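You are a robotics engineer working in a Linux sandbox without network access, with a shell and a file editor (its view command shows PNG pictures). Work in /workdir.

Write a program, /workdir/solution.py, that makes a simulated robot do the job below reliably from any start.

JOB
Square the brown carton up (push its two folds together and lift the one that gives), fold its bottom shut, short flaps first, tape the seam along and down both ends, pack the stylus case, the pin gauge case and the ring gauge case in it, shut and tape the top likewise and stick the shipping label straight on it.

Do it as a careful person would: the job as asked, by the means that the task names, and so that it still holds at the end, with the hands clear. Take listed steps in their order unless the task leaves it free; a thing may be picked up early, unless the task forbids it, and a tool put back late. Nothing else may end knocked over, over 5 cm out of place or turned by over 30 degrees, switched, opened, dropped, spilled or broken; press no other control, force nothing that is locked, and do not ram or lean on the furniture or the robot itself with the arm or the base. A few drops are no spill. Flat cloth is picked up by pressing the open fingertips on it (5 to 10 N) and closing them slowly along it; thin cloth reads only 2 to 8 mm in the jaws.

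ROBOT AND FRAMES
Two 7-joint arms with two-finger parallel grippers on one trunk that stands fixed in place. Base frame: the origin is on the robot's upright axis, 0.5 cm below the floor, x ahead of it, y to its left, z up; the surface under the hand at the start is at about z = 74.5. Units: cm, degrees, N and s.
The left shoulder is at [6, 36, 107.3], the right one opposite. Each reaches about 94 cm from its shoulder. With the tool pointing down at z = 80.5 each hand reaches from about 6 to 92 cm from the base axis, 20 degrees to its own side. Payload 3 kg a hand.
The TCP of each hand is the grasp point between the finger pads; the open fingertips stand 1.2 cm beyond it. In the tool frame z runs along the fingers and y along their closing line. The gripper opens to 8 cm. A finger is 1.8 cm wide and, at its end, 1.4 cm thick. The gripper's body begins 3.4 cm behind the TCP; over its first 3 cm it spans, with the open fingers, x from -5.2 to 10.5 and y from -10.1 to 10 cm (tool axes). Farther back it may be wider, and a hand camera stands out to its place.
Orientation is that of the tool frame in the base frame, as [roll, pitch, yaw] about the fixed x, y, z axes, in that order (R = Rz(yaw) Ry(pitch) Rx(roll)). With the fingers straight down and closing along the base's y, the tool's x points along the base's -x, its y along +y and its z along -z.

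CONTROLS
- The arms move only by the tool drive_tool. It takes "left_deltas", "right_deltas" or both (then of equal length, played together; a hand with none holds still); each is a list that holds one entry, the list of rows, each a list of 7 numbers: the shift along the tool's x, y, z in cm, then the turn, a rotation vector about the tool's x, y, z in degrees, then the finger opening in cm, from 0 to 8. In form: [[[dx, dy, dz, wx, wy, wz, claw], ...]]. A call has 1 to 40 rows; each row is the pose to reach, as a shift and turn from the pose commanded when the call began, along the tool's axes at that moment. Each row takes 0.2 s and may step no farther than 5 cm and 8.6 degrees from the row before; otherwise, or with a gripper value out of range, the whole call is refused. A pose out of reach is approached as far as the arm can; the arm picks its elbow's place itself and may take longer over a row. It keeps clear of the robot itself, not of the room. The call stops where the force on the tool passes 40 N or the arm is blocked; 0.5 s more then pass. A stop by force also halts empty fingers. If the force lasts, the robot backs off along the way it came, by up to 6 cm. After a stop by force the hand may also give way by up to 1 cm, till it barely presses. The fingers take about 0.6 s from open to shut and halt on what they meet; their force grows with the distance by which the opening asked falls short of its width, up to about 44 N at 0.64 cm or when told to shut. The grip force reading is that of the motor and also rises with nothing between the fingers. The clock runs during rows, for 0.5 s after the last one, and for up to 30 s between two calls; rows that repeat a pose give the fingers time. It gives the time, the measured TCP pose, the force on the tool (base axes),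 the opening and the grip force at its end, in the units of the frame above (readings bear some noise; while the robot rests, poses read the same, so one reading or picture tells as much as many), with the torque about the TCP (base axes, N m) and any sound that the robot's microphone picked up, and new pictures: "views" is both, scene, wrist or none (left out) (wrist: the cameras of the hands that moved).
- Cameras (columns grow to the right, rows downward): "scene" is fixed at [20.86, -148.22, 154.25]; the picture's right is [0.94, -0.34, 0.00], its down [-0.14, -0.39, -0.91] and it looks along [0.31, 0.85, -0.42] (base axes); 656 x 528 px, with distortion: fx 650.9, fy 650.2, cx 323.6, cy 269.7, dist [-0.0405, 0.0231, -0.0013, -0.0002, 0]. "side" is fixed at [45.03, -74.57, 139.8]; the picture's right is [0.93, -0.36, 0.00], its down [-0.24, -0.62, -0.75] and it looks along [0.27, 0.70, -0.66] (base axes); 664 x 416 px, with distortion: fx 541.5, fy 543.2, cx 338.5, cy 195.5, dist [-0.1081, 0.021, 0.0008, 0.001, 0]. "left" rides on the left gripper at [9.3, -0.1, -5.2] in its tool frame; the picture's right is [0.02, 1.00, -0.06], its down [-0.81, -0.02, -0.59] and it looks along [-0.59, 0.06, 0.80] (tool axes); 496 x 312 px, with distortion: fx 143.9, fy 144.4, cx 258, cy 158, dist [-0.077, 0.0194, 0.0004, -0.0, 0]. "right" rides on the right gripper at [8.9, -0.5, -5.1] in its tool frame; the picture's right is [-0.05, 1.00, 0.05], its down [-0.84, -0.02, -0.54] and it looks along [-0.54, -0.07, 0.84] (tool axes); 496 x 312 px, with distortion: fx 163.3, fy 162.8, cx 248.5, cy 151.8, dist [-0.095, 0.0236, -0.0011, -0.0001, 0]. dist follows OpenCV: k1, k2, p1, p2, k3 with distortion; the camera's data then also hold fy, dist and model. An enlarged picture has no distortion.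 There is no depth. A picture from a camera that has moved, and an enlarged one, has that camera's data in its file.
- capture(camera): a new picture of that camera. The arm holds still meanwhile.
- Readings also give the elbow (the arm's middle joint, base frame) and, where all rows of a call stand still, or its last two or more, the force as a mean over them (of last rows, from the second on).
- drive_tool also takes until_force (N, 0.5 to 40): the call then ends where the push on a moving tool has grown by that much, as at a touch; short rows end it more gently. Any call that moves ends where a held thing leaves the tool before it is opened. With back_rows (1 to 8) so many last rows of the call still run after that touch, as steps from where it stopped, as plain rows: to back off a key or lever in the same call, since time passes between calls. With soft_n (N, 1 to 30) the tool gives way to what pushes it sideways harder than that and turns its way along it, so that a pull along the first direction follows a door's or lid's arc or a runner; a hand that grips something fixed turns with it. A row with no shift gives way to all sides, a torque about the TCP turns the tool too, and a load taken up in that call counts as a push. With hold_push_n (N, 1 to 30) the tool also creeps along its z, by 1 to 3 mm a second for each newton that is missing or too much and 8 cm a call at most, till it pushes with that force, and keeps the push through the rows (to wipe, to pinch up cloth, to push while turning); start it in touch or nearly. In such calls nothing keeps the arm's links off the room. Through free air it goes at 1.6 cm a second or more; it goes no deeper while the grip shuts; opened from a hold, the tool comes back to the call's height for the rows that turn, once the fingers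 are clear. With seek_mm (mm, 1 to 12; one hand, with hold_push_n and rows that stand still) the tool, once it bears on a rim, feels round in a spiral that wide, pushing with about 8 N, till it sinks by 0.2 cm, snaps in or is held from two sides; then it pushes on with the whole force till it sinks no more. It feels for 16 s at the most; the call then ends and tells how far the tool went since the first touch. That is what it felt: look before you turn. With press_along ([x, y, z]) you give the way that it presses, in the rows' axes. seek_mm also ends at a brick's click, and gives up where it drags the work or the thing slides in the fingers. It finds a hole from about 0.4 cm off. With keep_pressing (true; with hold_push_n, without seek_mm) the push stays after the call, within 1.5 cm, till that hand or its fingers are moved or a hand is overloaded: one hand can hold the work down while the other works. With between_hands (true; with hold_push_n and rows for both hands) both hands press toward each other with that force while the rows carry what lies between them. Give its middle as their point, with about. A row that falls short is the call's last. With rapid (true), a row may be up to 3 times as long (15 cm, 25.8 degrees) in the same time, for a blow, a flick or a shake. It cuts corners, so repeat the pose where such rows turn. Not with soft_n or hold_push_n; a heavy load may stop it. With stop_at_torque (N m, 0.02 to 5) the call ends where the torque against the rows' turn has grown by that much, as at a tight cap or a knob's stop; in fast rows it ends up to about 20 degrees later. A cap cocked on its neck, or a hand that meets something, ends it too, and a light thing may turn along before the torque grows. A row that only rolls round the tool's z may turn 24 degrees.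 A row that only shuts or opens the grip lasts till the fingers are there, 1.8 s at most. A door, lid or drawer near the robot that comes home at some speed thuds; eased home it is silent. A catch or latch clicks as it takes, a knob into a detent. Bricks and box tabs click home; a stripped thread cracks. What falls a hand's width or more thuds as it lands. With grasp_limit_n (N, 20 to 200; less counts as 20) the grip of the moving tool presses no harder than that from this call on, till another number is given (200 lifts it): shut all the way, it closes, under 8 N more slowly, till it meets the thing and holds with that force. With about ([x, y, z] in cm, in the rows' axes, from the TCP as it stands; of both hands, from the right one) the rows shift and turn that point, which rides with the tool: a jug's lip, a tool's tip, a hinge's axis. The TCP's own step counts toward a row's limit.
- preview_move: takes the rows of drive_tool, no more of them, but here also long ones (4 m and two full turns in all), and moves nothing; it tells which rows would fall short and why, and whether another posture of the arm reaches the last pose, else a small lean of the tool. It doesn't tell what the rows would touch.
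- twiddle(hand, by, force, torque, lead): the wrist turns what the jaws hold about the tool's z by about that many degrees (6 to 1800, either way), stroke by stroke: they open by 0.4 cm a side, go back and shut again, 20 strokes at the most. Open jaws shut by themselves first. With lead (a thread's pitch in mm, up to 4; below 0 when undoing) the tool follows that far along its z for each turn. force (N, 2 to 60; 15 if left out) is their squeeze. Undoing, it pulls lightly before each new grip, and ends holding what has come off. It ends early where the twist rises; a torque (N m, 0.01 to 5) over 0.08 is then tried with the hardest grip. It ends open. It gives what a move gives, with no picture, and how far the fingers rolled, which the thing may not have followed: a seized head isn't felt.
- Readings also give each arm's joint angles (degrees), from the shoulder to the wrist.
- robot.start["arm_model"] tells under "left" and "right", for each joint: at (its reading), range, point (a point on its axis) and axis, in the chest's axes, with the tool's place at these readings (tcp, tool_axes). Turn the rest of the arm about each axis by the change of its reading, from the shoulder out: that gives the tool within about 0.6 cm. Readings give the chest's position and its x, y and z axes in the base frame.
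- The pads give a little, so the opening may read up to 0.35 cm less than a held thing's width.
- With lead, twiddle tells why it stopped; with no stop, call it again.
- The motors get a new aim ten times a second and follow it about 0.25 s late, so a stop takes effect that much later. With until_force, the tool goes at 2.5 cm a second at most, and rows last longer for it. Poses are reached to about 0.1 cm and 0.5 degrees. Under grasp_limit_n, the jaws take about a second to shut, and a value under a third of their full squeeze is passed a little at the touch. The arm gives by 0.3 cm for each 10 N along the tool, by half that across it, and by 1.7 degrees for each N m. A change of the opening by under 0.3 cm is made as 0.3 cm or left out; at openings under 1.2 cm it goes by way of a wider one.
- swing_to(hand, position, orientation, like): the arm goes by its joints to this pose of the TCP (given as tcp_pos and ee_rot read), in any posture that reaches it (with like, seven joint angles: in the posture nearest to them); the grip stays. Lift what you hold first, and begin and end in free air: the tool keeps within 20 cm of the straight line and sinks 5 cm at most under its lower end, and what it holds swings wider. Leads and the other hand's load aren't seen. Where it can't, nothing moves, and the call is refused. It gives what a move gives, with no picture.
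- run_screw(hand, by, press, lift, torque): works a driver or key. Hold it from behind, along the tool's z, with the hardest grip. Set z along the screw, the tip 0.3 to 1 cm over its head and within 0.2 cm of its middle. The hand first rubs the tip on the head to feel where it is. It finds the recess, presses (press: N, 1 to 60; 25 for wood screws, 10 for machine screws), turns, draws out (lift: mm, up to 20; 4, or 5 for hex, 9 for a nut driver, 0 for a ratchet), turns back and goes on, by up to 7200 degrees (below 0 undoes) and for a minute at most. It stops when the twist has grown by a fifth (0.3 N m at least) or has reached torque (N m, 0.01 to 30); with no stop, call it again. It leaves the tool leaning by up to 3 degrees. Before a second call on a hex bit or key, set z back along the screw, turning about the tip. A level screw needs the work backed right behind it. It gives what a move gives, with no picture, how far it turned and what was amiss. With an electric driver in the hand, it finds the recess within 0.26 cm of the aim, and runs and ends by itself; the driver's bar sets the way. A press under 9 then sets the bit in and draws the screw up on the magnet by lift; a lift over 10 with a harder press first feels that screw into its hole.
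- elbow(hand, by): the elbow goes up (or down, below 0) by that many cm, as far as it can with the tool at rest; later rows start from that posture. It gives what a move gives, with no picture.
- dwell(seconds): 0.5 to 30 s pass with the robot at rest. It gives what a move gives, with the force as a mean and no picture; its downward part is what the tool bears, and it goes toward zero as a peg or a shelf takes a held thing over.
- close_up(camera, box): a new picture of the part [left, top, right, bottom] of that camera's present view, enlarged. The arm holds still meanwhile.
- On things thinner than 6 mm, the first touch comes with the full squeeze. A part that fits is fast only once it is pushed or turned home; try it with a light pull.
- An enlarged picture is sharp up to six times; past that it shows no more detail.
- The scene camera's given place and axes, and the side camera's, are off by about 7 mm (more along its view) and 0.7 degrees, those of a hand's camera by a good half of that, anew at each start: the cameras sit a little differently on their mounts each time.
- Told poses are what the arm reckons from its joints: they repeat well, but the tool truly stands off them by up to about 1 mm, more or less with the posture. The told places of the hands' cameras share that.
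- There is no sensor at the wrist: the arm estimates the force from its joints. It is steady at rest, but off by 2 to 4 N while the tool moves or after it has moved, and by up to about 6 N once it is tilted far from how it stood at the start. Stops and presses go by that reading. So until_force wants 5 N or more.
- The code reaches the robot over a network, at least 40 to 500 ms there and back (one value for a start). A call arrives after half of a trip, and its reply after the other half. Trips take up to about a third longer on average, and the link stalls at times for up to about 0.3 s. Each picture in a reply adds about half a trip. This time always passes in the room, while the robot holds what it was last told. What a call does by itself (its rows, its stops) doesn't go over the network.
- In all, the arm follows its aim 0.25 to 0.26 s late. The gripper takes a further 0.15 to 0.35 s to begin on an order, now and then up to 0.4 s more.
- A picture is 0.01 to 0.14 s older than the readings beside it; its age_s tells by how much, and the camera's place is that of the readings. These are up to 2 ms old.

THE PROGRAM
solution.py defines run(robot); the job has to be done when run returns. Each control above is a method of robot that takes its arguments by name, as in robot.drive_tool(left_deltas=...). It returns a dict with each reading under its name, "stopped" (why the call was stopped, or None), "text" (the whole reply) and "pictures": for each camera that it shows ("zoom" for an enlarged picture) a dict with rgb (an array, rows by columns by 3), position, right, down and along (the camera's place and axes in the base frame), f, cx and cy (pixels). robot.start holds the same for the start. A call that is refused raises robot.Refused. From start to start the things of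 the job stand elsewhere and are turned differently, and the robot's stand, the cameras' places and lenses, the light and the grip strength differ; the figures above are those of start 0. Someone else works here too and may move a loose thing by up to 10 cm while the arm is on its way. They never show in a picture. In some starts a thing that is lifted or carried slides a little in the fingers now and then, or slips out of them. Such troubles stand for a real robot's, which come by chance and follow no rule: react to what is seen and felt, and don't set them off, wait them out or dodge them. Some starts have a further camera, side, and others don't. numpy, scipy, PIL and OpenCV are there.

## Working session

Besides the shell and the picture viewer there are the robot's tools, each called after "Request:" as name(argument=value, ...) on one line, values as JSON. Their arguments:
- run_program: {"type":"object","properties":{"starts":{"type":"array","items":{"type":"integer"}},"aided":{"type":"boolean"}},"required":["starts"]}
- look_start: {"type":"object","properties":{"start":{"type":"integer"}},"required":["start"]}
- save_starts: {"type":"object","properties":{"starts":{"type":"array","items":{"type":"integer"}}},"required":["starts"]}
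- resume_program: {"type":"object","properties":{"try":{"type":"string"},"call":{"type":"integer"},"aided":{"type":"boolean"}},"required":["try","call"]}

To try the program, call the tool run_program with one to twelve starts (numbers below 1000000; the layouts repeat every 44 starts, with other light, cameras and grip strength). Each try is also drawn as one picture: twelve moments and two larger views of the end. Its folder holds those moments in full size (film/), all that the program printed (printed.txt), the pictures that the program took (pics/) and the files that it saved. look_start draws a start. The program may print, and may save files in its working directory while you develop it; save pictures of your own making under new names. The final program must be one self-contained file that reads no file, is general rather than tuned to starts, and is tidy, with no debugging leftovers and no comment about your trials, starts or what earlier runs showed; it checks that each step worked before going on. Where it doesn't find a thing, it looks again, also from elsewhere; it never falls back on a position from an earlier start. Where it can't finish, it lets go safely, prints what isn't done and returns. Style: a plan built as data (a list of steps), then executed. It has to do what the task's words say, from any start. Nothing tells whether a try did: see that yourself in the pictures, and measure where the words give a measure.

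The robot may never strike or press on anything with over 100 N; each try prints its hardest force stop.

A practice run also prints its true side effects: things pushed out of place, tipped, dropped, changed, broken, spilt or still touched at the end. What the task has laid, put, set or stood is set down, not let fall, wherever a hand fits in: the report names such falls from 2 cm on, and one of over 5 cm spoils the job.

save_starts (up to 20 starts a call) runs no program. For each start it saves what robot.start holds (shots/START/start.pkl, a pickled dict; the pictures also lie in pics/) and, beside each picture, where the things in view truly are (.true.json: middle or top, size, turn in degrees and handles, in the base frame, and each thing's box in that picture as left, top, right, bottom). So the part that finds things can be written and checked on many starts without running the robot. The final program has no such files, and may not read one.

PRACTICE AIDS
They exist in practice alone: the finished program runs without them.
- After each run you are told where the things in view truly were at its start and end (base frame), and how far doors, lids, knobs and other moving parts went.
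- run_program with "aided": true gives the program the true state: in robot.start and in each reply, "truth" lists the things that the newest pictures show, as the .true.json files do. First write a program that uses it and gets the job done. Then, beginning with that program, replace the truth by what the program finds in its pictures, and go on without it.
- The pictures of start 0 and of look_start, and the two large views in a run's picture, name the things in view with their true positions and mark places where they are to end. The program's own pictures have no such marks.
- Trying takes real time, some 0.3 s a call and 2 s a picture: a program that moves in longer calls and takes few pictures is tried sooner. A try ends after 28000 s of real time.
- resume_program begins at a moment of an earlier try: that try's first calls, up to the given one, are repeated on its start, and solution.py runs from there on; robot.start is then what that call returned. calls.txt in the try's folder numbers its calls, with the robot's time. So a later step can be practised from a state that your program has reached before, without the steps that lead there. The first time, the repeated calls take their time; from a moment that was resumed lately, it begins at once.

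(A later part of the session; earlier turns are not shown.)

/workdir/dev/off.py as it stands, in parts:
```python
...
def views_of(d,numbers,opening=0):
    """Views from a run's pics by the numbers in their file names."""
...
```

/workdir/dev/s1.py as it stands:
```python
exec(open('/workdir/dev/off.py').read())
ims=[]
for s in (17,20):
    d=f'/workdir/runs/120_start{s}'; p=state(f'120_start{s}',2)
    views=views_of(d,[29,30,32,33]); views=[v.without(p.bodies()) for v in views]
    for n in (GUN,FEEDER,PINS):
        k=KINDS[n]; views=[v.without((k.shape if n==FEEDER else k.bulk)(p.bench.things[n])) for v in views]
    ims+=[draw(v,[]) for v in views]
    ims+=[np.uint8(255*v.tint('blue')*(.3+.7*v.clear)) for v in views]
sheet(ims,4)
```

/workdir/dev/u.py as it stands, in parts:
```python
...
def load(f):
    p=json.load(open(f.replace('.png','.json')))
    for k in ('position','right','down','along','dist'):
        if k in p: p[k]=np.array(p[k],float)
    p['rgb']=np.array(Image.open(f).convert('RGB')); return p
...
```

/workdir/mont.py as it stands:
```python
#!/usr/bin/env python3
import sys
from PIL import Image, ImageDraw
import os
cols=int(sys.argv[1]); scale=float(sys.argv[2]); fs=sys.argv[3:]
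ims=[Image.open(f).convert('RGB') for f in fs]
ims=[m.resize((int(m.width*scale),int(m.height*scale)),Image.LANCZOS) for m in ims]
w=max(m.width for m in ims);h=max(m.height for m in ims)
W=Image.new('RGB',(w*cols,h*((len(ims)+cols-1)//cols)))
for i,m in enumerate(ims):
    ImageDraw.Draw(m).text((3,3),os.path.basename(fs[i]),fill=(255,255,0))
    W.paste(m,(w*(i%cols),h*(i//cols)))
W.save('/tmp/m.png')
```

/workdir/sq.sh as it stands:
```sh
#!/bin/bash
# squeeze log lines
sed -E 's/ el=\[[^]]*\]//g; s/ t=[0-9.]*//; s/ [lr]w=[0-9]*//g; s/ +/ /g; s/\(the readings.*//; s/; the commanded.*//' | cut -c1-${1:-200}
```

View /tmp/m.png

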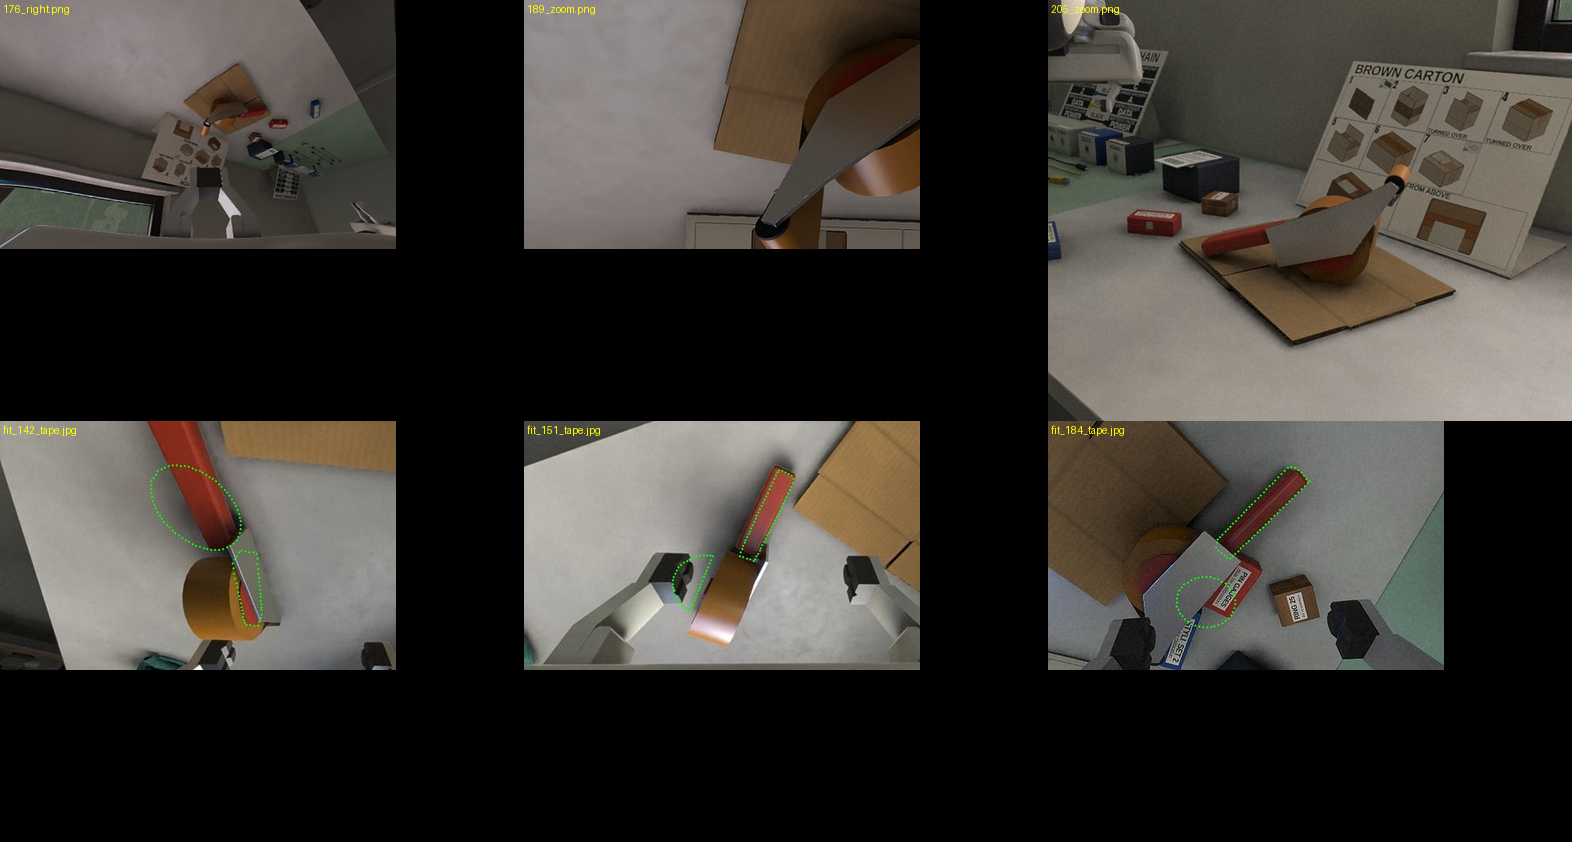

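```bash
cd /workdir && cat >> dev/off.py <<'E'
def survey_views(d):
    import re,os
    fs=sorted(f for f in os.listdir(d+'/pics') if f.endswith('.png'))
    ns=[(int(f.split('_')[0]),f.split('_')[1][:-4]) for f in fs]; ns=sorted(n for n in ns if n[0]>0)
    groups=[[n for n,_ in ns[i:i+4]] for i in range(len(ns)-4) if [k for _,k in ns[i:i+5]]==['left','right','left','right','zoom']]
    return views_of(d,groups[1])
E
sed -i 's/views_of(d,\[29,30,32,33\])/survey_views(d)/' dev/s1.py; python3 dev/s1.py
```

```text
(no output)
```

View /tmp/m.png

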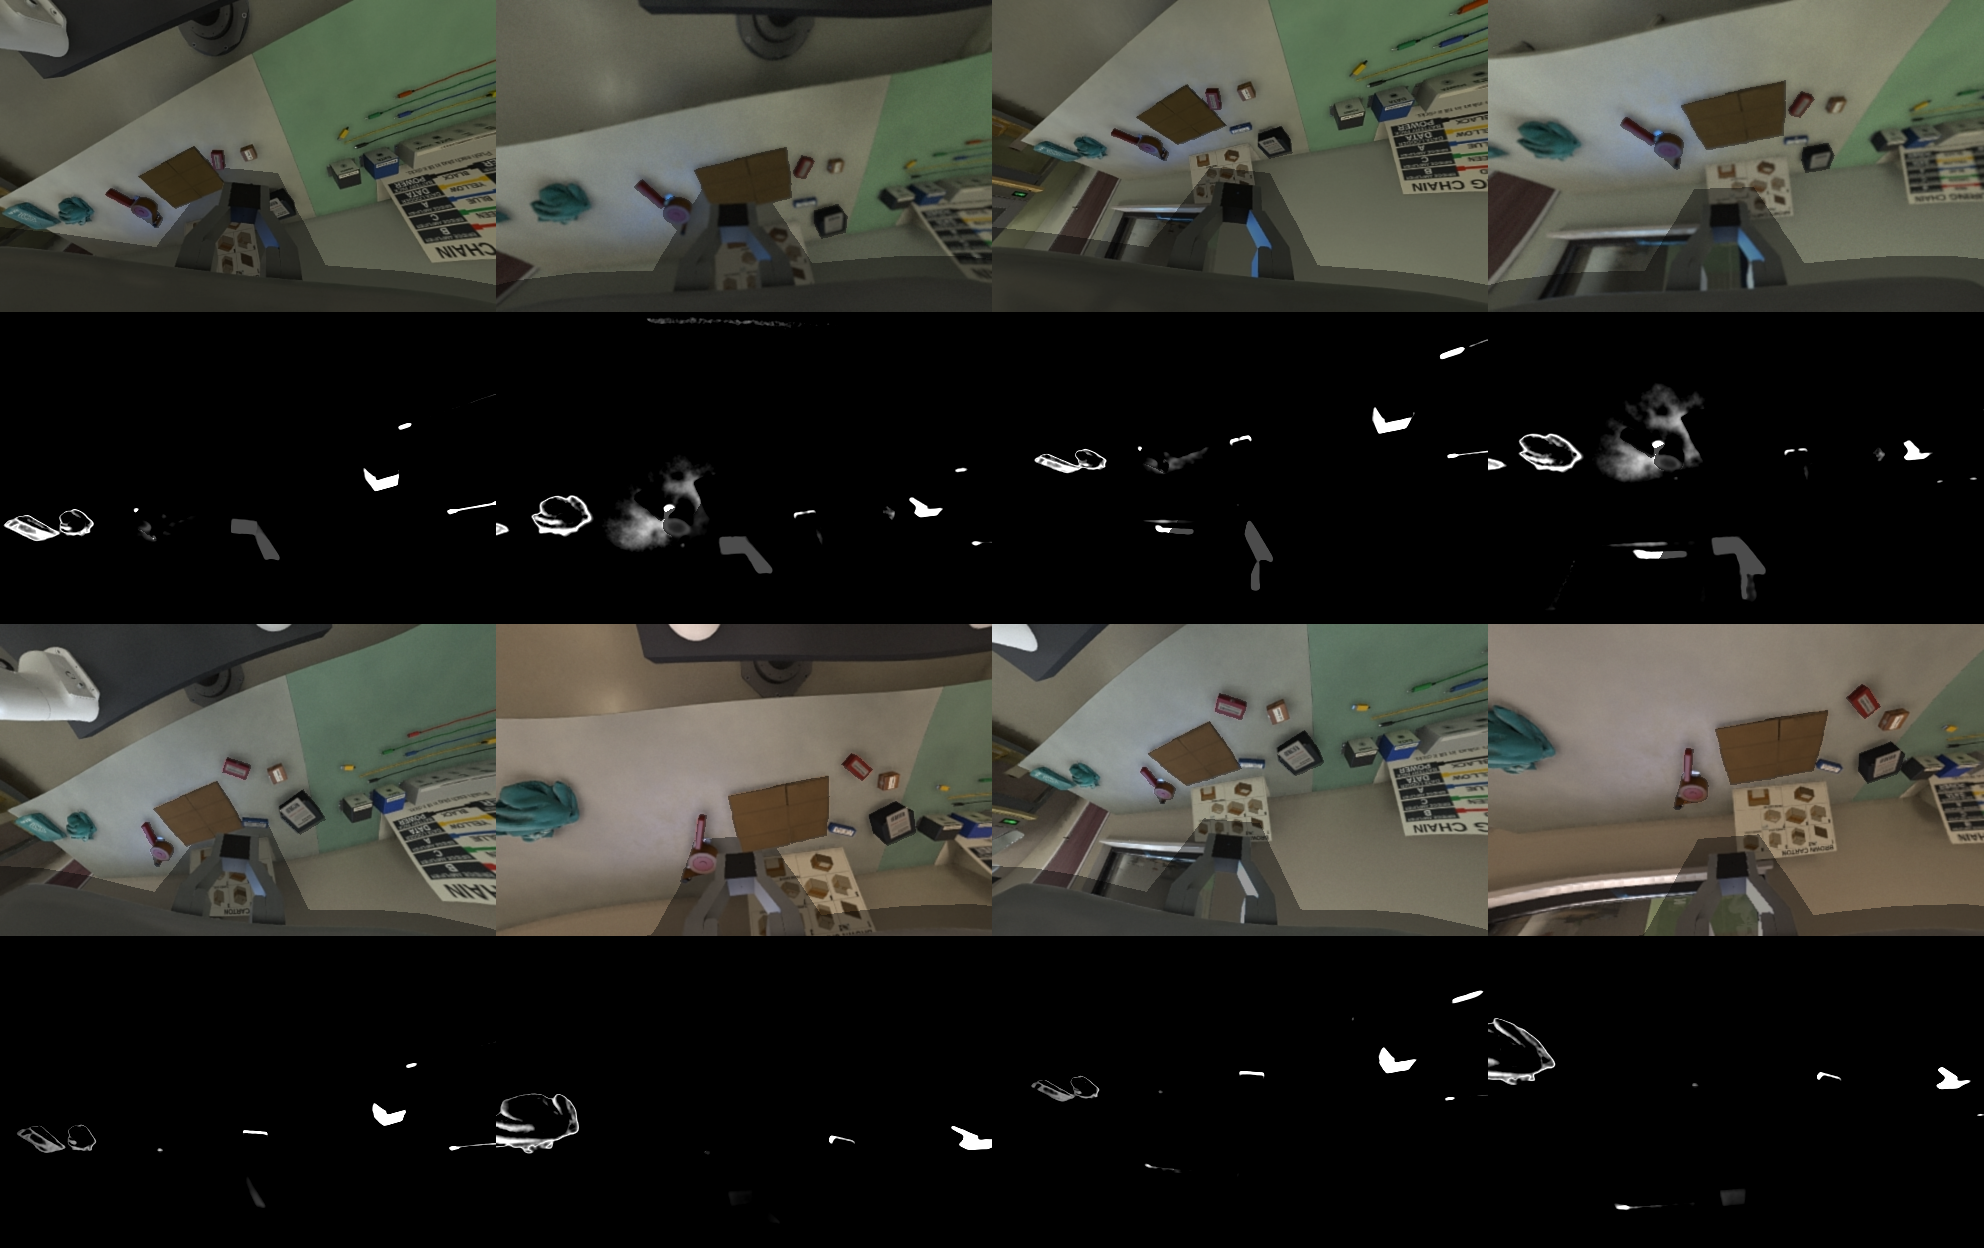

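```bash
cd /workdir && cat > dev/s2.py <<'E'
import glob,json,numpy as np
np.set_printoptions(precision=1,suppress=True,linewidth=200)
R={}
for s in range(40):
    T={}
    for f in glob.glob(f'/workdir/shots/{s}/**/*.true.json',recursive=True):
        j=json.load(open(f)); T.update({t['name']:t for t in (j if isinstance(j,list) else j['things'])})
    if s==0: print(list(T)); print(T['stylus case'])
    c=lambda t:np.array(t.get('centre',t.get('top')))[:2]
    car=[t for k,t in T.items() if k.endswith('carton')][0]
    for k,t in T.items():
        try: R.setdefault(k,[]).append([*c(t),np.linalg.norm(c(t)-c(car)),*(t.get('size') or [0,0,0])[:3]])
        except Exception as e: pass
for k,v in R.items():
    try:
        v=np.array(v); print(k[:30],len(v),v.min(0),v.max(0))
    except Exception: pass
E
python3 dev/s2.py | cut -c1-600; ./mont.py 3 1 $(ls runs/120_start20/fit_04[0-9]_stylus.jpg) >/dev/null
```

```text
['brown carton', 'stylus case', 'brown carton inside', 'pin gauge case', 'ring gauge case', 'shipping label', 'brown carton back bottom flap', 'brown carton front bottom flap', 'brown carton right bottom flap', 'brown carton left bottom flap', 'brown carton back wall', 'brown carton right wall', 'brown carton left wall', 'brown carton back top flap', 'yellow lead plug', 'label feeder']
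{'name': 'stylus case', 'centre': [83.3, -0.6, 75.8], 'size': [11.6, 3.4, 2.7], 'yaw': 105.0, 'tilt': 0, 'foot_top_z': [74.5, 77.2], 'box': [183, 167, 220, 187]}Traceback (most recent call last):
  File "/workdir/dev/s2.py", line 10, in <module>
    car=[t for k,t in T.items() if k.endswith('carton')][0]
        ~~~~~~~~~~~~~~~~~~~~~~~~~~~~~~~~~~~~~~~~~~~~~~~~^^^
IndexError: list index out of range
```

View /tmp/m.png

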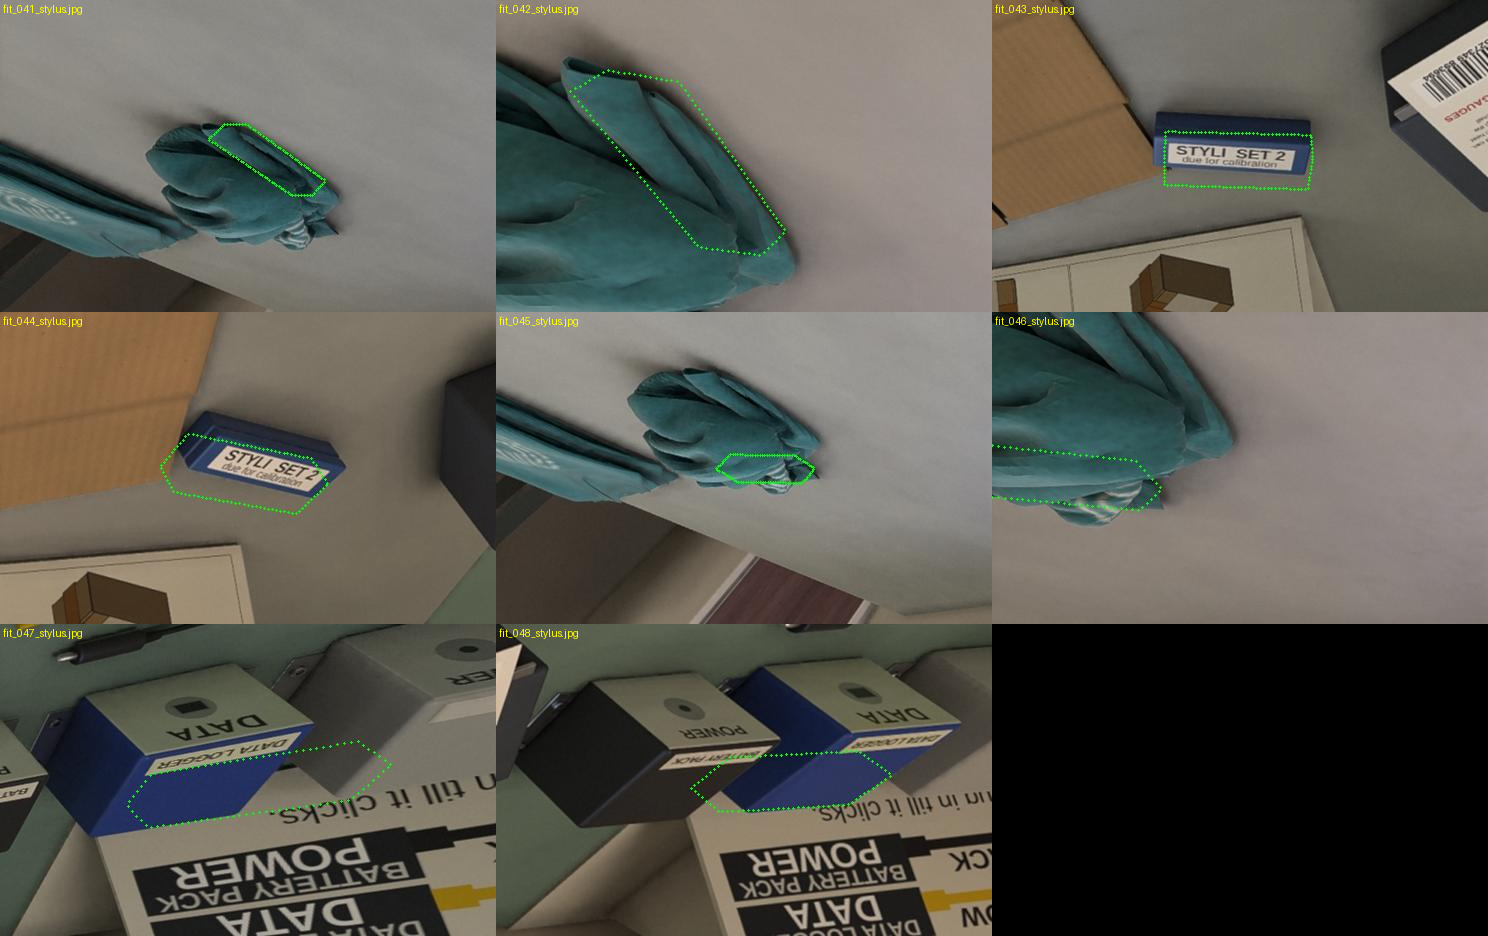

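```bash
cd /workdir && sed -i "s/car=\[t for k,t in T.items() if k.endswith('carton')\]\[0\]/car=[t for k,t in T.items() if 'carton' in k][0]/; /if s==0/d" dev/s2.py; python3 dev/s2.py | grep -v 'brown carton ' | cut -c1-200; cat src/50_bench.py | head -60
```

```text
stylus case 40 [ 40.1 -18.8  13.7  10.2   3.    2.4] [90.  36.3 38.2 11.8  3.4  2.8]
pin gauge case 40 [ 41.8 -19.   15.2   7.9   4.2   2.8] [82.  29.4 44.7  9.2  4.8  3.2]
ring gauge case 40 [ 44.  -12.9  18.3   5.    5.    3. ] [83.9 29.5 46.5  5.8  5.8  3.4]
shipping label 40 [65.4 -5.9 25.5  7.6 11.4  0. ] [90.4 41.6 46.4  7.6 11.4  0. ]
yellow lead plug 18 [48.3 25.3 44.3  1.6  1.4  5.5] [69.8 62.8 65.9  1.6  1.4  5.5]
label feeder 22 [67.4 -6.2 32.9 12.  11.8  7.5] [88.7 40.3 46.9 12.  11.8  7.5]
red tape gun 10 [ 53.9 -67.6  24.7  30.7  12.5   5.8] [ 77.1 -22.6  39.6  30.7  12.5   5.8]
carton leaflet 1 [ 86.3 -38.7  41.5  42.   19.3  26.5] [ 86.3 -38.7  41.5  42.   19.3  26.5]
green lead plug 1 [58.8 64.5 58.2  1.4  1.4  5.6] [58.8 64.5 58.2  1.4  1.4  5.6]


# ---------------------------------------------------------------- room on the bench

def cells(points):
    return tuple(np.clip(np.int32(points[..., k] - AREA[0, 0, k] + .5), 0, AREA.shape[k] - 1) for k in (0, 1))


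def lowest(points):
    """The lowest of the points over each patch of ground."""
    points = points[np.argsort(points[:, 2])]
    return points[np.unique(np.floor(points[:, :2] / 1.5), axis=0, return_index=True)[1]]


def sweep(stations):
    return np.concatenate([apply(T, hand_points(opening)) for T, opening in stations])


def strain(hand, tools, shortest, longest):
    """By how much the worst of some poses is too near to the shoulder or too far from it."""
    lengths = stretch(hand, tools)
    return np.maximum(np.maximum(shortest - lengths, lengths - longest), 0).max(-1)


class Bench:
    """What stands where on the bench, and where there is room to work."""

    def __init__(self, z, edge, leaflet, clutter, things):
        self.z, self.edge, self.clutter, self.things = z, edge, clutter, things
        frame, half = leaflet
        self.leaflet = [apply(frame, block((0, 4), (-half, half), (k - 1.5, k))) for k in np.arange(1.5, 29, 1.5)]
        self.clutter &= self.heights(self.bulk(things), 6) <= z

    def bulk(self, names):
        return [body for name in names for body in KINDS[name].bulk(self.things[name])]

    def fixtures(self):
        return self.leaflet + self.bulk(name for name in self.things if name not in CASES)

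    def cases(self):
        return [name for name in CASES if name in self.things]

    def heights(self, bodies, margin):
        """How high the bodies reach within a margin of each cm of the area."""
        tops = np.zeros(AREA.shape[:2], np.float32)
        for body in sorted(bodies, key=lambda body: body[:, 2].max()):
            hull = cv2.convexHull(np.int32((body - AREA[0, 0])[:, 1::-1] * 16))
            cv2.fillConvexPoly(tops, hull, float(body[:, 2].max()), shift=4)
        return cv2.dilate(tops, cv2.getStructuringElement(cv2.MORPH_ELLIPSE, (2 * margin + 1,) * 2))

    def crowding(self, bodies, points, margins=(1, 2, 4)):
        """For each set of points, the share of the margins round the bodies that it enters."""
        at = cells(points)
        return np.mean([(self.heights(bodies, m)[at] + m / 2 > points[..., 2]).any(-1) for m in margins], 0)

    def overhang(self, points):
        return np.maximum(self.edge[1] - points @ self.edge[0], 0).max(-1)

    def trouble(self, points, room):
        """What it costs to sweep each set of points: fixtures must stay clear, cases in the room have to be set aside."""
```

```bash
cd /workdir && cat src/20_rig.py
```

```text
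# ---------------------------------------------------------------- the robot

FINGERTIP = 1.2
SHOULDER = {hand: np.array([6, 36 * SIDE[hand], 107.3]) for hand in HANDS}
POSTURE = [0., 0., 0., 120., 0., 60., 0.]
SINKING = 11  # cm/s at most, so that a hand never comes down hard on anything


def stretch(hand, tools):
    """How far the wrist is from the shoulder, for one tool pose or many."""
    along = tools[..., :3, 2]
    arm = tools[..., :3, 3] - 20.7 * along - SHOULDER[hand]
    return np.hypot((arm * along).sum(-1), np.linalg.norm(np.cross(arm, along), axis=-1) - 8.8)


def within(hand, T, longest):
    """A pose, drawn toward the shoulder until the arm is stretched no farther than that."""
    options = np.array([shifted(T, -by * heading(bearing(T[:3, 3] - SHOULDER[hand]))) for by in range(30)])
    return options[np.maximum(stretch(hand, options), longest).argmin()]


def rows(start, way):
    """A list of (pose, opening) as the rows that the robot takes."""
    steps = [(inverse(start) @ T, opening) for T, opening in way]
    return [[[float(v) for v in (*D[:3, 3], *Rotation.from_matrix(D[:3, :3]).as_rotvec(degrees=True), opening)]
             for D, opening in steps]]


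class Rig:
    """The two hands and their cameras, driven by poses."""

    def __init__(self, robot):
        self.robot, self.reading, self.heard = robot, robot.start, ''
        self.aim = {hand: self.tool(hand) for hand in HANDS}
        self.claw = {hand: 8. for hand in HANDS}
        self.eyes = {hand: {'mount': np.zeros(6)} for hand in HANDS}

    def tool(self, hand):
        turn = Rotation.from_euler('xyz', self.reading[hand + '_ee_rot'], degrees=True)
        return pose(self.reading[hand + '_tcp_pos'], turn.as_matrix())

    def force(self, hand):
        return np.array(self.reading[hand + '_contact_force'])

    def squeeze(self):
        """How hard the hands press toward each other."""
        return (self.force(LEFT) - self.force(RIGHT)) @ unit((self.tool(LEFT) - self.tool(RIGHT))[:3, 3]) / 2

    def opening(self, hand):
        return self.reading[hand + '_finger_gap']

    def winding(self, hand):
        """How far the shoulder, the upper arm and the forearm are turned."""
        return np.abs(self.reading[hand + '_joint angles'])[[0, 2, 4]]

    def sounds(self):
        """What has been heard since this was last asked."""
        heard, self.heard = self.heard, ''
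        return heard

    def call(self, control, **arguments):
        try:
            reply = getattr(self.robot, control)(**arguments)
        except self.robot.Refused as refusal:
            raise Failed(f'{control} was refused: {refusal}') from None
        if 'left_tcp_pos' in reply:
            self.reading = reply
            self.heard += ' '.join(line for line in reply['text'].splitlines() if line.startswith('heard'))
        return reply

    def move(self, ways, speed=20, spin=42, **options):
        """Lead the hands in step through their stations, each a pose or (pose, opening).

        Speed is in cm/s and spin in degrees/s. Tells whether a touch that was asked for ended the move."""
        ways = {hand: way if isinstance(way, list) else [way] for hand, way in ways.items()}
        paths = {hand: [(self.aim[hand], self.claw[hand])] for hand in ways}
        for k in range(max(map(len, ways.values()))):
            legs = {}
            for hand, way in ways.items():
                start, opening = paths[hand][-1]
                goal = way[min(k, len(way) - 1)]
                legs[hand] = (start, *goal) if isinstance(goal, tuple) else (start, goal, opening)
            seconds = max(np.divide((*apart(start, goal), start[2, 3] - goal[2, 3]), (speed, spin, SINKING)).max()
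                          for start, goal, _ in legs.values())
            count = max(int(np.ceil(seconds / .2)), 1)
            for hand, (start, goal, opening) in legs.items():
                paths[hand] += [(blend(start, goal, (n + 1) / count), opening) for n in range(count)]
        return self.follow({hand: path[1:] for hand, path in paths.items()}, options, jolts=.9 + (speed < 8))

    def follow(self, paths, options, jolts):
        """Play rows call by call, going on after so many jolts: card that snaps into place can stop a slow move."""
        while all(paths.values()):
            count = min([40] + [k for hand, path in paths.items() for k, (T, _) in enumerate(path[:40])
                                if apart(self.aim[hand], T)[1] > 165])
            try:
                if self.drive({hand: path[:count] for hand, path in paths.items()}, options):
                    return True
            except Jolt as jolt:
                jolts -= .2 if isinstance(jolt, FalseAlarm) else 1
                misses = np.max([[sum(apart(self.aim[hand], T)) for T, _ in path[:count]] for hand, path in paths.items()], 0)
                if jolts < 0 or misses.min() > 4:
                    raise
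                return self.follow({hand: path[misses.argmin():] for hand, path in paths.items()}, options, jolts)
            paths = {hand: path[count - 1:] if path[count:] else [] for hand, path in paths.items()}
        return False

    def drive(self, paths, options):
        deltas = {hand + '_deltas': rows(self.aim[hand], path) for hand, path in paths.items()}
        reply = self.call('drive_tool', **deltas, **options)
        stopped, short = reply['stopped'], False
        for hand, path in paths.items():
            self.aim[hand], self.claw[hand] = path[-1]
            distance, angle = apart(self.aim[hand], self.tool(hand))
            beyond = f'{hand} hand out of reach' in reply['text']
            short |= beyond and (distance > 1.2 or angle > 6)
            if stopped or (distance > .35 or angle > 1.5) and (beyond or np.linalg.norm(self.force(hand)) < 4):
                self.aim[hand] = self.tool(hand)
        if stopped and any(f'({hand} hand): the held thing left' in stopped and self.claw[hand] > 2 for hand in paths):
            raise FalseAlarm(stopped)
        if stopped and 'as was asked' not in stopped:
            raise (Jolt if 'passed its limit' in stopped and 'other arm' not in stopped else Failed)(stopped)
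        if short and not stopped:
            raise OutOfReach('a pose is out of reach')
        return bool(stopped)

    def shift(self, hand, by, speed=20, **options):
        return self.move({hand: shifted(self.aim[hand], by)}, speed, **options)

    def press(self, hand, way, force, step=.2, sound=None):
        """Creep along a direction until the push has grown by a force or a sound is heard. Gives the shift."""
        idle, known = self.force(hand), len(self.heard)
        for count in range(1, 11):
            self.shift(hand, step * way)
            if (idle - self.force(hand)) @ way > force or sound and sound in self.heard[known:]:
                return count * step * way
        raise Failed(f'the {hand} hand feels nothing where it should')

    def wait(self, seconds):
        self.call('dwell', seconds=seconds)

    def grip(self, hand, opening, **options):
        self.move({hand: [(self.aim[hand], opening)] * 3}, 1, **options)
        return self.opening(hand)

    def clasp(self, hand, width, **options):
        """Shut the fingers on a hard thing, meeting it in small steps so that they don't strike it."""
        self.move({hand: [(self.aim[hand], width + gap) for gap in np.arange(1.2, -.5, -.32)]}, 1, **options)
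        return self.grip(hand, 0)

    def swing(self, hand, T):
        """Go to a pose by the joints, into the arm's easiest posture."""
        self.call('swing_to', hand=hand, position=T[:3, 3].tolist(), like=POSTURE,
                  orientation=Rotation.from_matrix(T[:3, :3]).as_euler('xyz', degrees=True).tolist())
        self.aim[hand] = self.tool(hand)

    def look(self, hand, at=None):
        """A picture of a hand's camera, enlarged round some points if they are given."""
        eye, tool = self.eyes[hand], self.tool(hand)
        if at is None:
            picture = self.call('capture', camera=hand)['pictures'][hand]
            eye['last'] = View(picture, self.tool(hand), self.opening(hand), eye)
            return eye['last']
        last = eye['last']
        pixels = last.pixels(last.flat(apply(last.tool @ inverse(tool), at)))
        size = np.array(last.clear.shape[::-1])
        half = size * np.clip((np.ptp(pixels, axis=0) / size).max() * .75, 1 / 12, 1 / 2)
        middle = np.clip((pixels.min(0) + pixels.max(0)) / 2, half, size - half)
        box = np.r_[middle - half, middle + half].round().astype(int).tolist()
        return View(self.call('close_up', camera=hand, box=box)['pictures']['zoom'], tool, self.opening(hand), eye)
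```

```bash
cd /workdir && grep -n '^==\|^!!' runs/120_start15/log.txt | cut -c1-200 | head -40; echo; grep -n '^==\|^!!' runs/120_start18/log.txt | cut -c1-200 | head -40
```

```text
1:== 0 measure the flat carton (call 0)
15:== 1 survey the bench (call 22)
47:== 2 clear room for the work (call 52)
84:!! Failed('stopped in row 7 (left hand): the held thing left the tool; the commanded pose is now the measured one') ['clear_bench:1694', 'set_aside:1574', 'set_down:1463', 'reach:1305']
97:== 2 clear room for the work (call 105)
124:== 3 square the carton up (call 129)
154:== 4 stand it bottom up (call 159)
158:!! Failed('the flap is not between the fingers') ['stand_up:1756']
163:== 4 stand it bottom up (call 169)
167:!! Failed('the flap is not between the fingers') ['stand_up:1756']
172:== 4 stand it bottom up (call 179)
175:!! OutOfReach('a pose is out of reach') ['stand_up:1754', 'move:225', 'follow:233', 'drive:2125']
181:== 4 stand it bottom up (call 189)
191:== 5 fold the short bottom flaps (call 199)
203:== 6 fold the long bottom flaps (call 211)
232:== 7 tape the bottom (call 241)
286:== 8 put the tape gun back (call 294)
288:!! Failed('stopped in row 12 (right hand): the held thing left the tool; the commanded pose is now the measured one') ['return_gun:1885', 'set_down:1463', 'reach:1305', 'travel:1280']
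302:== 8 put the tape gun back (call 314)
324:!! Failed('the tape gun is not between the fingers') ['return_gun:1885', 'take:1435', 'free_up:1505', 'right_gun:1522']
332:== 8 put the tape gun back (call 346)
339:!! Failed('the tape gun is not between the fingers') ['return_gun:1885', 'take:1435', 'free_up:1505', 'right_gun:1522']
344:== 8 put the tape gun back (call 358)
351:!! Failed('the tape gun is not between the fingers') ['return_gun:1885', 'take:1435', 'free_up:1505', 'right_gun:1522']
359:== 8 put the tape gun back (call 373)
383:!! Failed('the tape gun is not between the fingers') ['return_gun:1885', 'take:1435', 'free_up:1505', 'right_gun:1522']
388:== 8 put the tape gun back (call 404)
395:!! Failed('the tape gun is not between the fingers') ['return_gun:1885', 'take:1435', 'free_up:1505', 'right_gun:1522']
403:== end (call 419)

1:== 0 measure the flat carton (call 0)
15:== 1 survey the bench (call 22)
45:== 2 clear room for the work (call 50)
109:== 3 square the carton up (call 106)
138:== 4 stand it bottom up (call 135)
148:== 5 fold the short bottom flaps (call 145)
157:== 6 fold the long bottom flaps (call 154)
186:== 7 tape the bottom (call 184)
198:!! Failed('stopped in row 15 (right hand): the held thing left the tool; the commanded pose is now the measured one') ['tape_seam:1840', 'raise_gun:1820', 'travel:1280', 'move:225']
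211:== 7 tape the bottom (call 212)
258:!! Failed('stopped in row 15 (right hand): the held thing left the tool; the commanded pose is now the measured one') ['tape_seam:1878', 'travel:1280', 'move:225', 'follow:233']
276:== 7 tape the bottom (call 282)
412:!! Failed('the tape gun could not be picked up') ['tape_seam:1840', 'raise_gun:1818', 'take:1454']
417:== 7 tape the bottom (call 440)
517:!! OutOfReach('a pose is out of reach') ['tape_seam:1840', 'raise_gun:1818', 'take:1435', 'free_up:1505']
525:== 7 tape the bottom (call 550)
551:!! OutOfReach('a pose is out of reach') ['tape_seam:1840', 'raise_gun:1818', 'take:1435', 'free_up:1505']
556:== 7 tape the bottom (call 581)
567:!! OutOfReach('a pose is out of reach') ['tape_seam:1840', 'raise_gun:1818', 'take:1435', 'free_up:1505']
575:== end (call 600)
```

```bash
cd /workdir && sed -n '150,190p;284,331p' runs/120_start15/log.txt | ./sq.sh 150; ls runs/120_start15/fit_3[0-4]* runs/120_start15/fit_1[5-8]* | xargs -n1 basename | tr '\n' ' '; ls runs/120_start15/film
```

```text
#155 r:[ 61 -27.4 86.5] e=0.06 F=[-0 -1 -0] g=4.7 
#156 r:[ 60.7 -29.3 89.4] e=0.13 F=[-1 -1 0] g=4.7 
#157 l:[ 44.3 12 113.7] e=0.11 F=[-1 -1 2] g=0.0 r:[ 44.1 -44.1 113.5] e=0.36 F=[ 1 -2 -0] g=0.0 
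 carton 0.73 62.46 -16.11 -95.40 73.79 53.25 0.00 0.00 
== 4 stand it bottom up (call 159)
#160 r:[ 48.6 -27.8 83.7] e=0.20 F=[-3 -2 3] g=3.5 
#161 r:[ 51.6 -26.4 81.4] e=0.17 F=[-3 -1 -1] g=3.5 
#162 r:[ 51.6 -26.4 81.4] e=0.18 F=[-2 -1 -0] g=0.0 q=[ 30 17 -20 150 159 44 -121] 
!! Failed('the flap is not between the fingers') ['stand_up:1756']
#165 l:[ 44.3 12 113.7] e=0.10 F=[-1 -1 1] g=3.0 r:[ 51.6 -26.4 81.4] e=0.18 F=[-2 -1 -1] g=3.0 q=[ 30 17 -20 150 159 44 -121] 
#166 l:[ 43.6 12.4 118.6] e=0.11 F=[-1 1 2] g=3.0 r:[ 49.3 -27.5 85.1] e=0.14 F=[-2 -2 -2] g=3.0 
#167 l:[ 44.4 11.9 113.7] e=0.10 F=[-2 -1 1] g=0.0 r:[ 44.4 -44.1 113.9] e=0.08 F=[-2 -1 -0] g=0.0 
 carton 0.67 65.85 -13.73 -98.51 73.79 52.68 0.00 0.00 
== 4 stand it bottom up (call 169)
#170 r:[ 51.4 -24.8 83.6] e=0.20 F=[-1 -4 1] g=3.5 q=[ 62 18 -45 151 164 42 -113] 
#171 r:[ 54.4 -23.4 81.4] e=0.18 F=[-1 -2 -0] g=3.5 q=[ 72 33 -52 145 164 45 -98] 
#172 r:[ 54.4 -23.5 81.4] e=0.22 F=[-2 -2 -2] g=0.0 q=[ 72 33 -52 145 164 45 -98] 
!! Failed('the flap is not between the fingers') ['stand_up:1756']
#175 l:[ 44.4 11.8 113.7] e=0.11 F=[-0 -1 1] g=3.0 r:[ 54.4 -23.5 81.4] e=0.22 F=[-2 -2 -2] g=3.0 q=[ 72 33 -52 145 164 45 -98] 
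#176 l:[ 43.8 12.4 118.6] e=0.13 F=[ 1 -2 1] g=3.0 r:[ 52.2 -24.4 85.1] e=0.18 F=[-1 -0 -2] g=3.0 q=[ 78 22 -60 150 161 41 -104] 
#177 l:[ 47.9 14.2 113.7] e=0.15 F=[-0 -0 1] g=0.0 r:[ 47.8 -41.7 113.8] e=0.02 F=[-0 -0 -1] g=0.0 
 carton 0.68 69.38 -11.70 -101.45 73.79 53.03 0.00 0.00 
== 4 stand it bottom up (call 179)
#180 r:[ 54.4 -21.9 83.7] e=0.20 F=[-2 -2 -1] g=3.5 q=[-81 -56 112 146 164 45 -68] 
#181 r:[ 56 -21.4 82.7] e=1.93 F=[-2 -4 0] g=3.5 q=[-80 -64 113 143 164 47 -60] right hand out of reach, approached as far as the arm can: row 3 (row 
!! OutOfReach('a pose is out of reach') ['stand_up:1754', 'move:225', 'follow:233', 'drive:2125']
#184 l:[ 47.9 14.2 113.7] e=0.13 F=[-0 -1 1] g=3.0 r:[ 56 -21.4 82.7] e=0.02 F=[-2 -4 0] g=3.5 q=[-80 -64 113 143 164 47 -60] 
#185 l:[ 47.1 14.8 118.6] e=0.06 F=[-0 -2 1] g=3.0 r:[ 53.6 -22.2 86.4] e=0.07 F=[-2 -2 -1] g=3.5 q=[-74 -60 107 149 159 46 -60] 
#186 l:[ 51.4 16.2 113.7] e=0.12 F=[-0 0 2] g=0.0 r:[ 51.4 -39.8 113.7] e=0.16 F=[-1 -0 -1] g=0.0 
#187 swing right [ 27. -30. -31. 138. -6. 55. -34.]
 carton 0.68 70.31 -11.50 -98.92 73.79 55.26 0.00 0.00 
== 4 stand it bottom up (call 189)
#190 r:[ 55.6 -22.1 84 ] e=0.09 F=[-2 -2 0] g=3.5 q=[-86 -50 113 144 160 44 -76] 
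#191 r:[ 58.6 -21 81.6] e=0.07 F=[-3 -2 1] g=3.5 q=[-93 -54 118 137 161 44 -75] 
#192 r:[ 58.6 -21 81.6] e=0.07 F=[-2 -2 -0] g=0.3 q=[-93 -54 118 137 161 44 -75] 
#193 r:[ 71 -22.4 98.5] e=0.09 F=[-1 1 -0] g=0.3 q=[-160 -65 135 41 62 125 31] 
#194 r:[ 71.1 -22.4 95.9] e=1.25 F=[1 1 1] g=0.3 q=[-159 -66 134 44 62 123 28] TOUCH
#195 r:[ 71 -22.4 95.9] e=0.01 F=[1 0 1] g=3.5 q=[-159 -66 134 44 62 123 28] 
#196 r:[ 71 -22.4 100.9] e=0.08 F=[-1 2 -0] g=3.5 q=[-162 -65 134 36 63 128 33] 
#197 l:[ 52.3 16.5 113.7] e=0.13 F=[-1 -1 1] g=0.0 r:[ 52.3 -39.4 113.9] e=0.14 F=[ 2 -2 -0] g=0.0 
 carton 0.81 69.94 -11.47 -100.35 73.79 65.75 0.00 0.00 
#293 r:[ 66.4 -14.6 117 ] e=0.03 F=[-2 1 -5] g=2.2 
#294 l:[59.6 3.8 96 ] e=0.10 F=[ 1 -0 1] g=7.0 
== 8 put the tape gun back (call 294)
#295 r:[ 70.1 -27.7 112.7] e=40.48 F=[-1 1 1] g=0.0 l:[ 52.8 11.5 102.8] e=19.57 F=[-0 -2 2] g=0.0 heard: thud | stopped in row 12 (right hand): the h
!! Failed('stopped in row 12 (right hand): the held thing left the tool
#298 l:[ 52.8 11.6 102.8] e=0.01 F=[-0 -2 2] g=3.0 r:[ 70.1 -27.8 112.7] e=0.01 F=[-1 1 1] g=3.0 
#299 l:[ 53.1 13.5 107.1] e=0.05 F=[-0 -1 2] g=3.0 r:[ 70.9 -29.8 116.7] e=0.04 F=[-1 1 -1] g=3.0 
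#300 l:[ 42.3 23.9 113.8] e=0.04 F=[ 0 -0 2] g=0.0 r:[ 42.4 -32.1 113.7] e=0.09 F=[-0 -0 -2] g=0.0 
 carton 0.76 60.38 -4.09 12.62 73.79 89.83 90.00 88.20 
#303 l:[ 38 20 119.1] e=0.08 F=[-0 0 1] g=0.0 r:[ 38 -28 119] e=0.06 F=[0 2 1] g=0.0 
#306 l:[ 38 20 119.1] e=0.08 F=[1 0 2] g=0.0 r:[ 38 -28 119] e=0.02 F=[-0 -2 1] g=0.0 
 tape gun 0.31 80.85 -15.57 264.75 73.79 0.96 1.00 
 tape gun 0.25 80.88 -15.35 266.51 73.79 0.93 1.00 
 tape gun 0.18 80.06 -14.82 239.31 73.79 0.99 0.00 
 tape gun 0.23 80.49 -14.97 241.72 73.79 0.98 0.00 
 tape gun 0.10 75.39 -24.30 55.72 73.79 1.02 2.00 
 tape gun 0.12 75.50 -24.48 55.89 73.79 1.03 2.00 
 tape gun found 0.57 80.88 -15.35 266.51 73.79 0.93 1.00 
== 8 put the tape gun back (call 314)
#315 r:[ 73.4 -22 97 ] e=0.06 F=[-1 -1 -1] g=8.0 l:[ 42.4 23.9 113.8] e=0.06 F=[-2 -1 1] g=0.0 
 tape gun 0.51 82.93 -15.85 623.06 73.79 0.93 1.00 
 tape gun 0.47 83.04 -16.05 623.85 73.79 0.94 1.00 
 tape gun found 0.97 83.04 -16.05 623.85 73.79 0.94 1.00 
#318 l:[ 38 20 119] e=0.04 F=[1 2 1] g=0.0 r:[ 38 -28 118.9] e=0.12 F=[-1 1 -2] g=0.0 
#321 l:[ 38.1 20 119 ] e=0.08 F=[-1 -2 2] g=0.0 r:[ 38 -28 118.9] e=0.10 F=[-1 0 -1] g=0.0 
 tape gun 0.32 82.26 -15.66 621.51 73.79 0.95 1.00 
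 tape gun 0.33 83.53 -15.55 619.14 73.79 0.94 1.00 
 tape gun 0.22 81.49 -15.92 436.50 73.79 0.92 0.00 
 tape gun 0.04 81.60 -15.92 434.25 73.79 0.91 0.00 
 tape gun 0.21 81.80 -14.93 235.17 73.79 0.99 0.00 
 tape gun 0.25 82.02 -15.01 241.73 73.79 0.99 0.00 
 tape gun 0.09 76.74 -24.27 53.33 73.79 1.01 2.00 
 tape gun 0.10 76.96 -23.89 52.70 73.79 1.01 2.00 
 tape gun found 0.65 83.53 -15.55 619.14 73.79 0.94 1.00 
#332 r:[ 73.4 -22.4 97 ] e=0.07 F=[-1 1 -0] g=8.0 l:[ 42.4 23.9 113.8] e=0.03 F=[-1 -2 1] g=0.0 
 tape gun 0.45 84.28 -15.41 622.37 73.79 0.93 1.00 
 tape gun 0.56 84.44 -15.11 621.95 73.79 0.92 1.00 
 tape gun found 1.02 84.44 -15.11 621.95 73.79 0.92 1.00 
#335 r:[ 84.8 -12.8 80.2] e=0.07 F=[-2 1 0] g=6.0 
#336 r:[ 84.9 -12.5 79.7] e=3.42 F=[-1 1 3] g=6.0 TOUCH
!! Failed('the tape gun is not between the fingers') ['return_gun:1885', 'take:1435', 'free_up:1505', 'right_gun:1522']
#339 l:[ 42.4 23.9 113.8] e=0.03 F=[ 0 -2 1] g=3.0 r:[ 84.9 -12.5 79.8] e=0.13 F=[2 3 3] g=6.0 
#340 l:[ 41.7 24.4 118.8] e=0.08 F=[-0 -0 2] g=3.0 r:[ 84.6 -14.1 84.1] e=0.26 F=[ 0 -1 -2] g=6.0 
#341 l:[ 42.4 23.9 113.8] e=0.05 F=[-1 -1 2] g=0.0 r:[ 42.4 -33 113.1] e=1.15 F=[-1 -0 -2] g=0.0 q=[-135 56 143 152 -27 63 -8] 
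#342 r:[ 42.3 -32.1 113.8] e=0.07 F=[-0 -1 -0] g=0.0 q=[-134 55 144 151 -27 64 -6] 
#343 swing right [ 1. -44. 1. 146. 10. 65. -36.]
#344 r:[ 42.4 -32.1 113.8] e=0.02 F=[-1 0 1] g=0.0 
 carton 0.82 60.46 -4.16 11.64 73.79 90.29 90.00 88.69 
fit_158_carton.jpg fit_159_carton.jpg fit_168_carton.jpg fit_169_carton.jpg fit_178_carton.jpg fit_179_carton.jpg fit_188_carton.jpg fit_189_carton.jpg fit_301_carton.jpg fit_302_carton.jpg fit_309_tape.jpg fit_310_tape.jpg fit_311_tape.jpg fit_312_tape.jpg fit_313_tape.jpg fit_314_tape.jpg fit_317_tape.jpg fit_324_tape.jpg fit_325_tape.jpg fit_326_tape.jpg fit_327_tape.jpg fit_328_tape.jpg fit_329_tape.jpg fit_330_tape.jpg fit_331_tape.jpg fit_334_tape.jpg fit_345_carton.jpg fit_346_carton.jpg fit_349_tape.jpg 00_0s.png
01_29s.png
02_63s.png
03_95s.png
04_137s.png
05_173s.png
06_250s.png
07_325s.png
08_453s.png
09_561s.png
10_731s.png
11_803s.png
```

```bash
cd /workdir/runs/120_start15 && ../../mont.py 3 1 fit_158_carton.jpg fit_159_carton.jpg fit_169_carton.jpg fit_309_tape.jpg fit_310_tape.jpg fit_334_tape.jpg film/08_453s.png film/11_803s.png film/05_173s.png; grep -n "def raise_tube" -A14 ../../src/45_ways.py;  grep -n "def show_gun" -A10 ../../src/45_ways.py
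```

```text
45:def raise_tube(size, corner, tilt, lift):
46-    """The right hand on a short bottom flap of the carton while that is tipped upright."""
47-    across = heading(corner)
48-    pinch = pose((size.length / 2 + .2 / sin(corner)) * X + 2.7 * across + (size.tube - 1.1) * Z,
49-                 axes(-Z - across, -across))
50-    return shifted(tipped(size, corner, tilt) @ pinch, lift * Z)
51-
52-
53-def push_short(size, rim, hand, bend, off=0.):
54-    """One fingertip rolls on a short flap, the other stands round the sharp corner so that the carton can't turn away.
55-
56-    The fingertip bears beside the flap's middle until the carton is square, and nearer to it from then on.
57-    At the top of the carton, which is square already, both fingertips bear on the flap."""
58-    inward, opening = -SIDE[hand] * X, size.width / 2 - 1.5 + np.clip(off - 1.2, 0, 1.5)
59-    along, push = inward * sin(bend) + Z * cos(bend), inward * cos(bend) - Z * sin(bend)
115:def show_gun(size, grasp):
116-    """The gun upright beside the carton, clear of its flaps."""
117-    return moved(roll_tape(grasp, 0, size.tube + 3, 0), -12 * Y)
118-
119-
120-def tape_course(size, rim):
121-    """The roller's course as (x, z, tilt): up half the far wall, along the seam, down half the near wall and to the cut.
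122-
123-    It just clears each face; how far it has to be pressed on is felt."""
124-    end = size.length / 2 + .4
125-    far, above, near, low = end + 1.25, rim + 1.5, -end - 2.1, rim - size.height / 2 + .5
```

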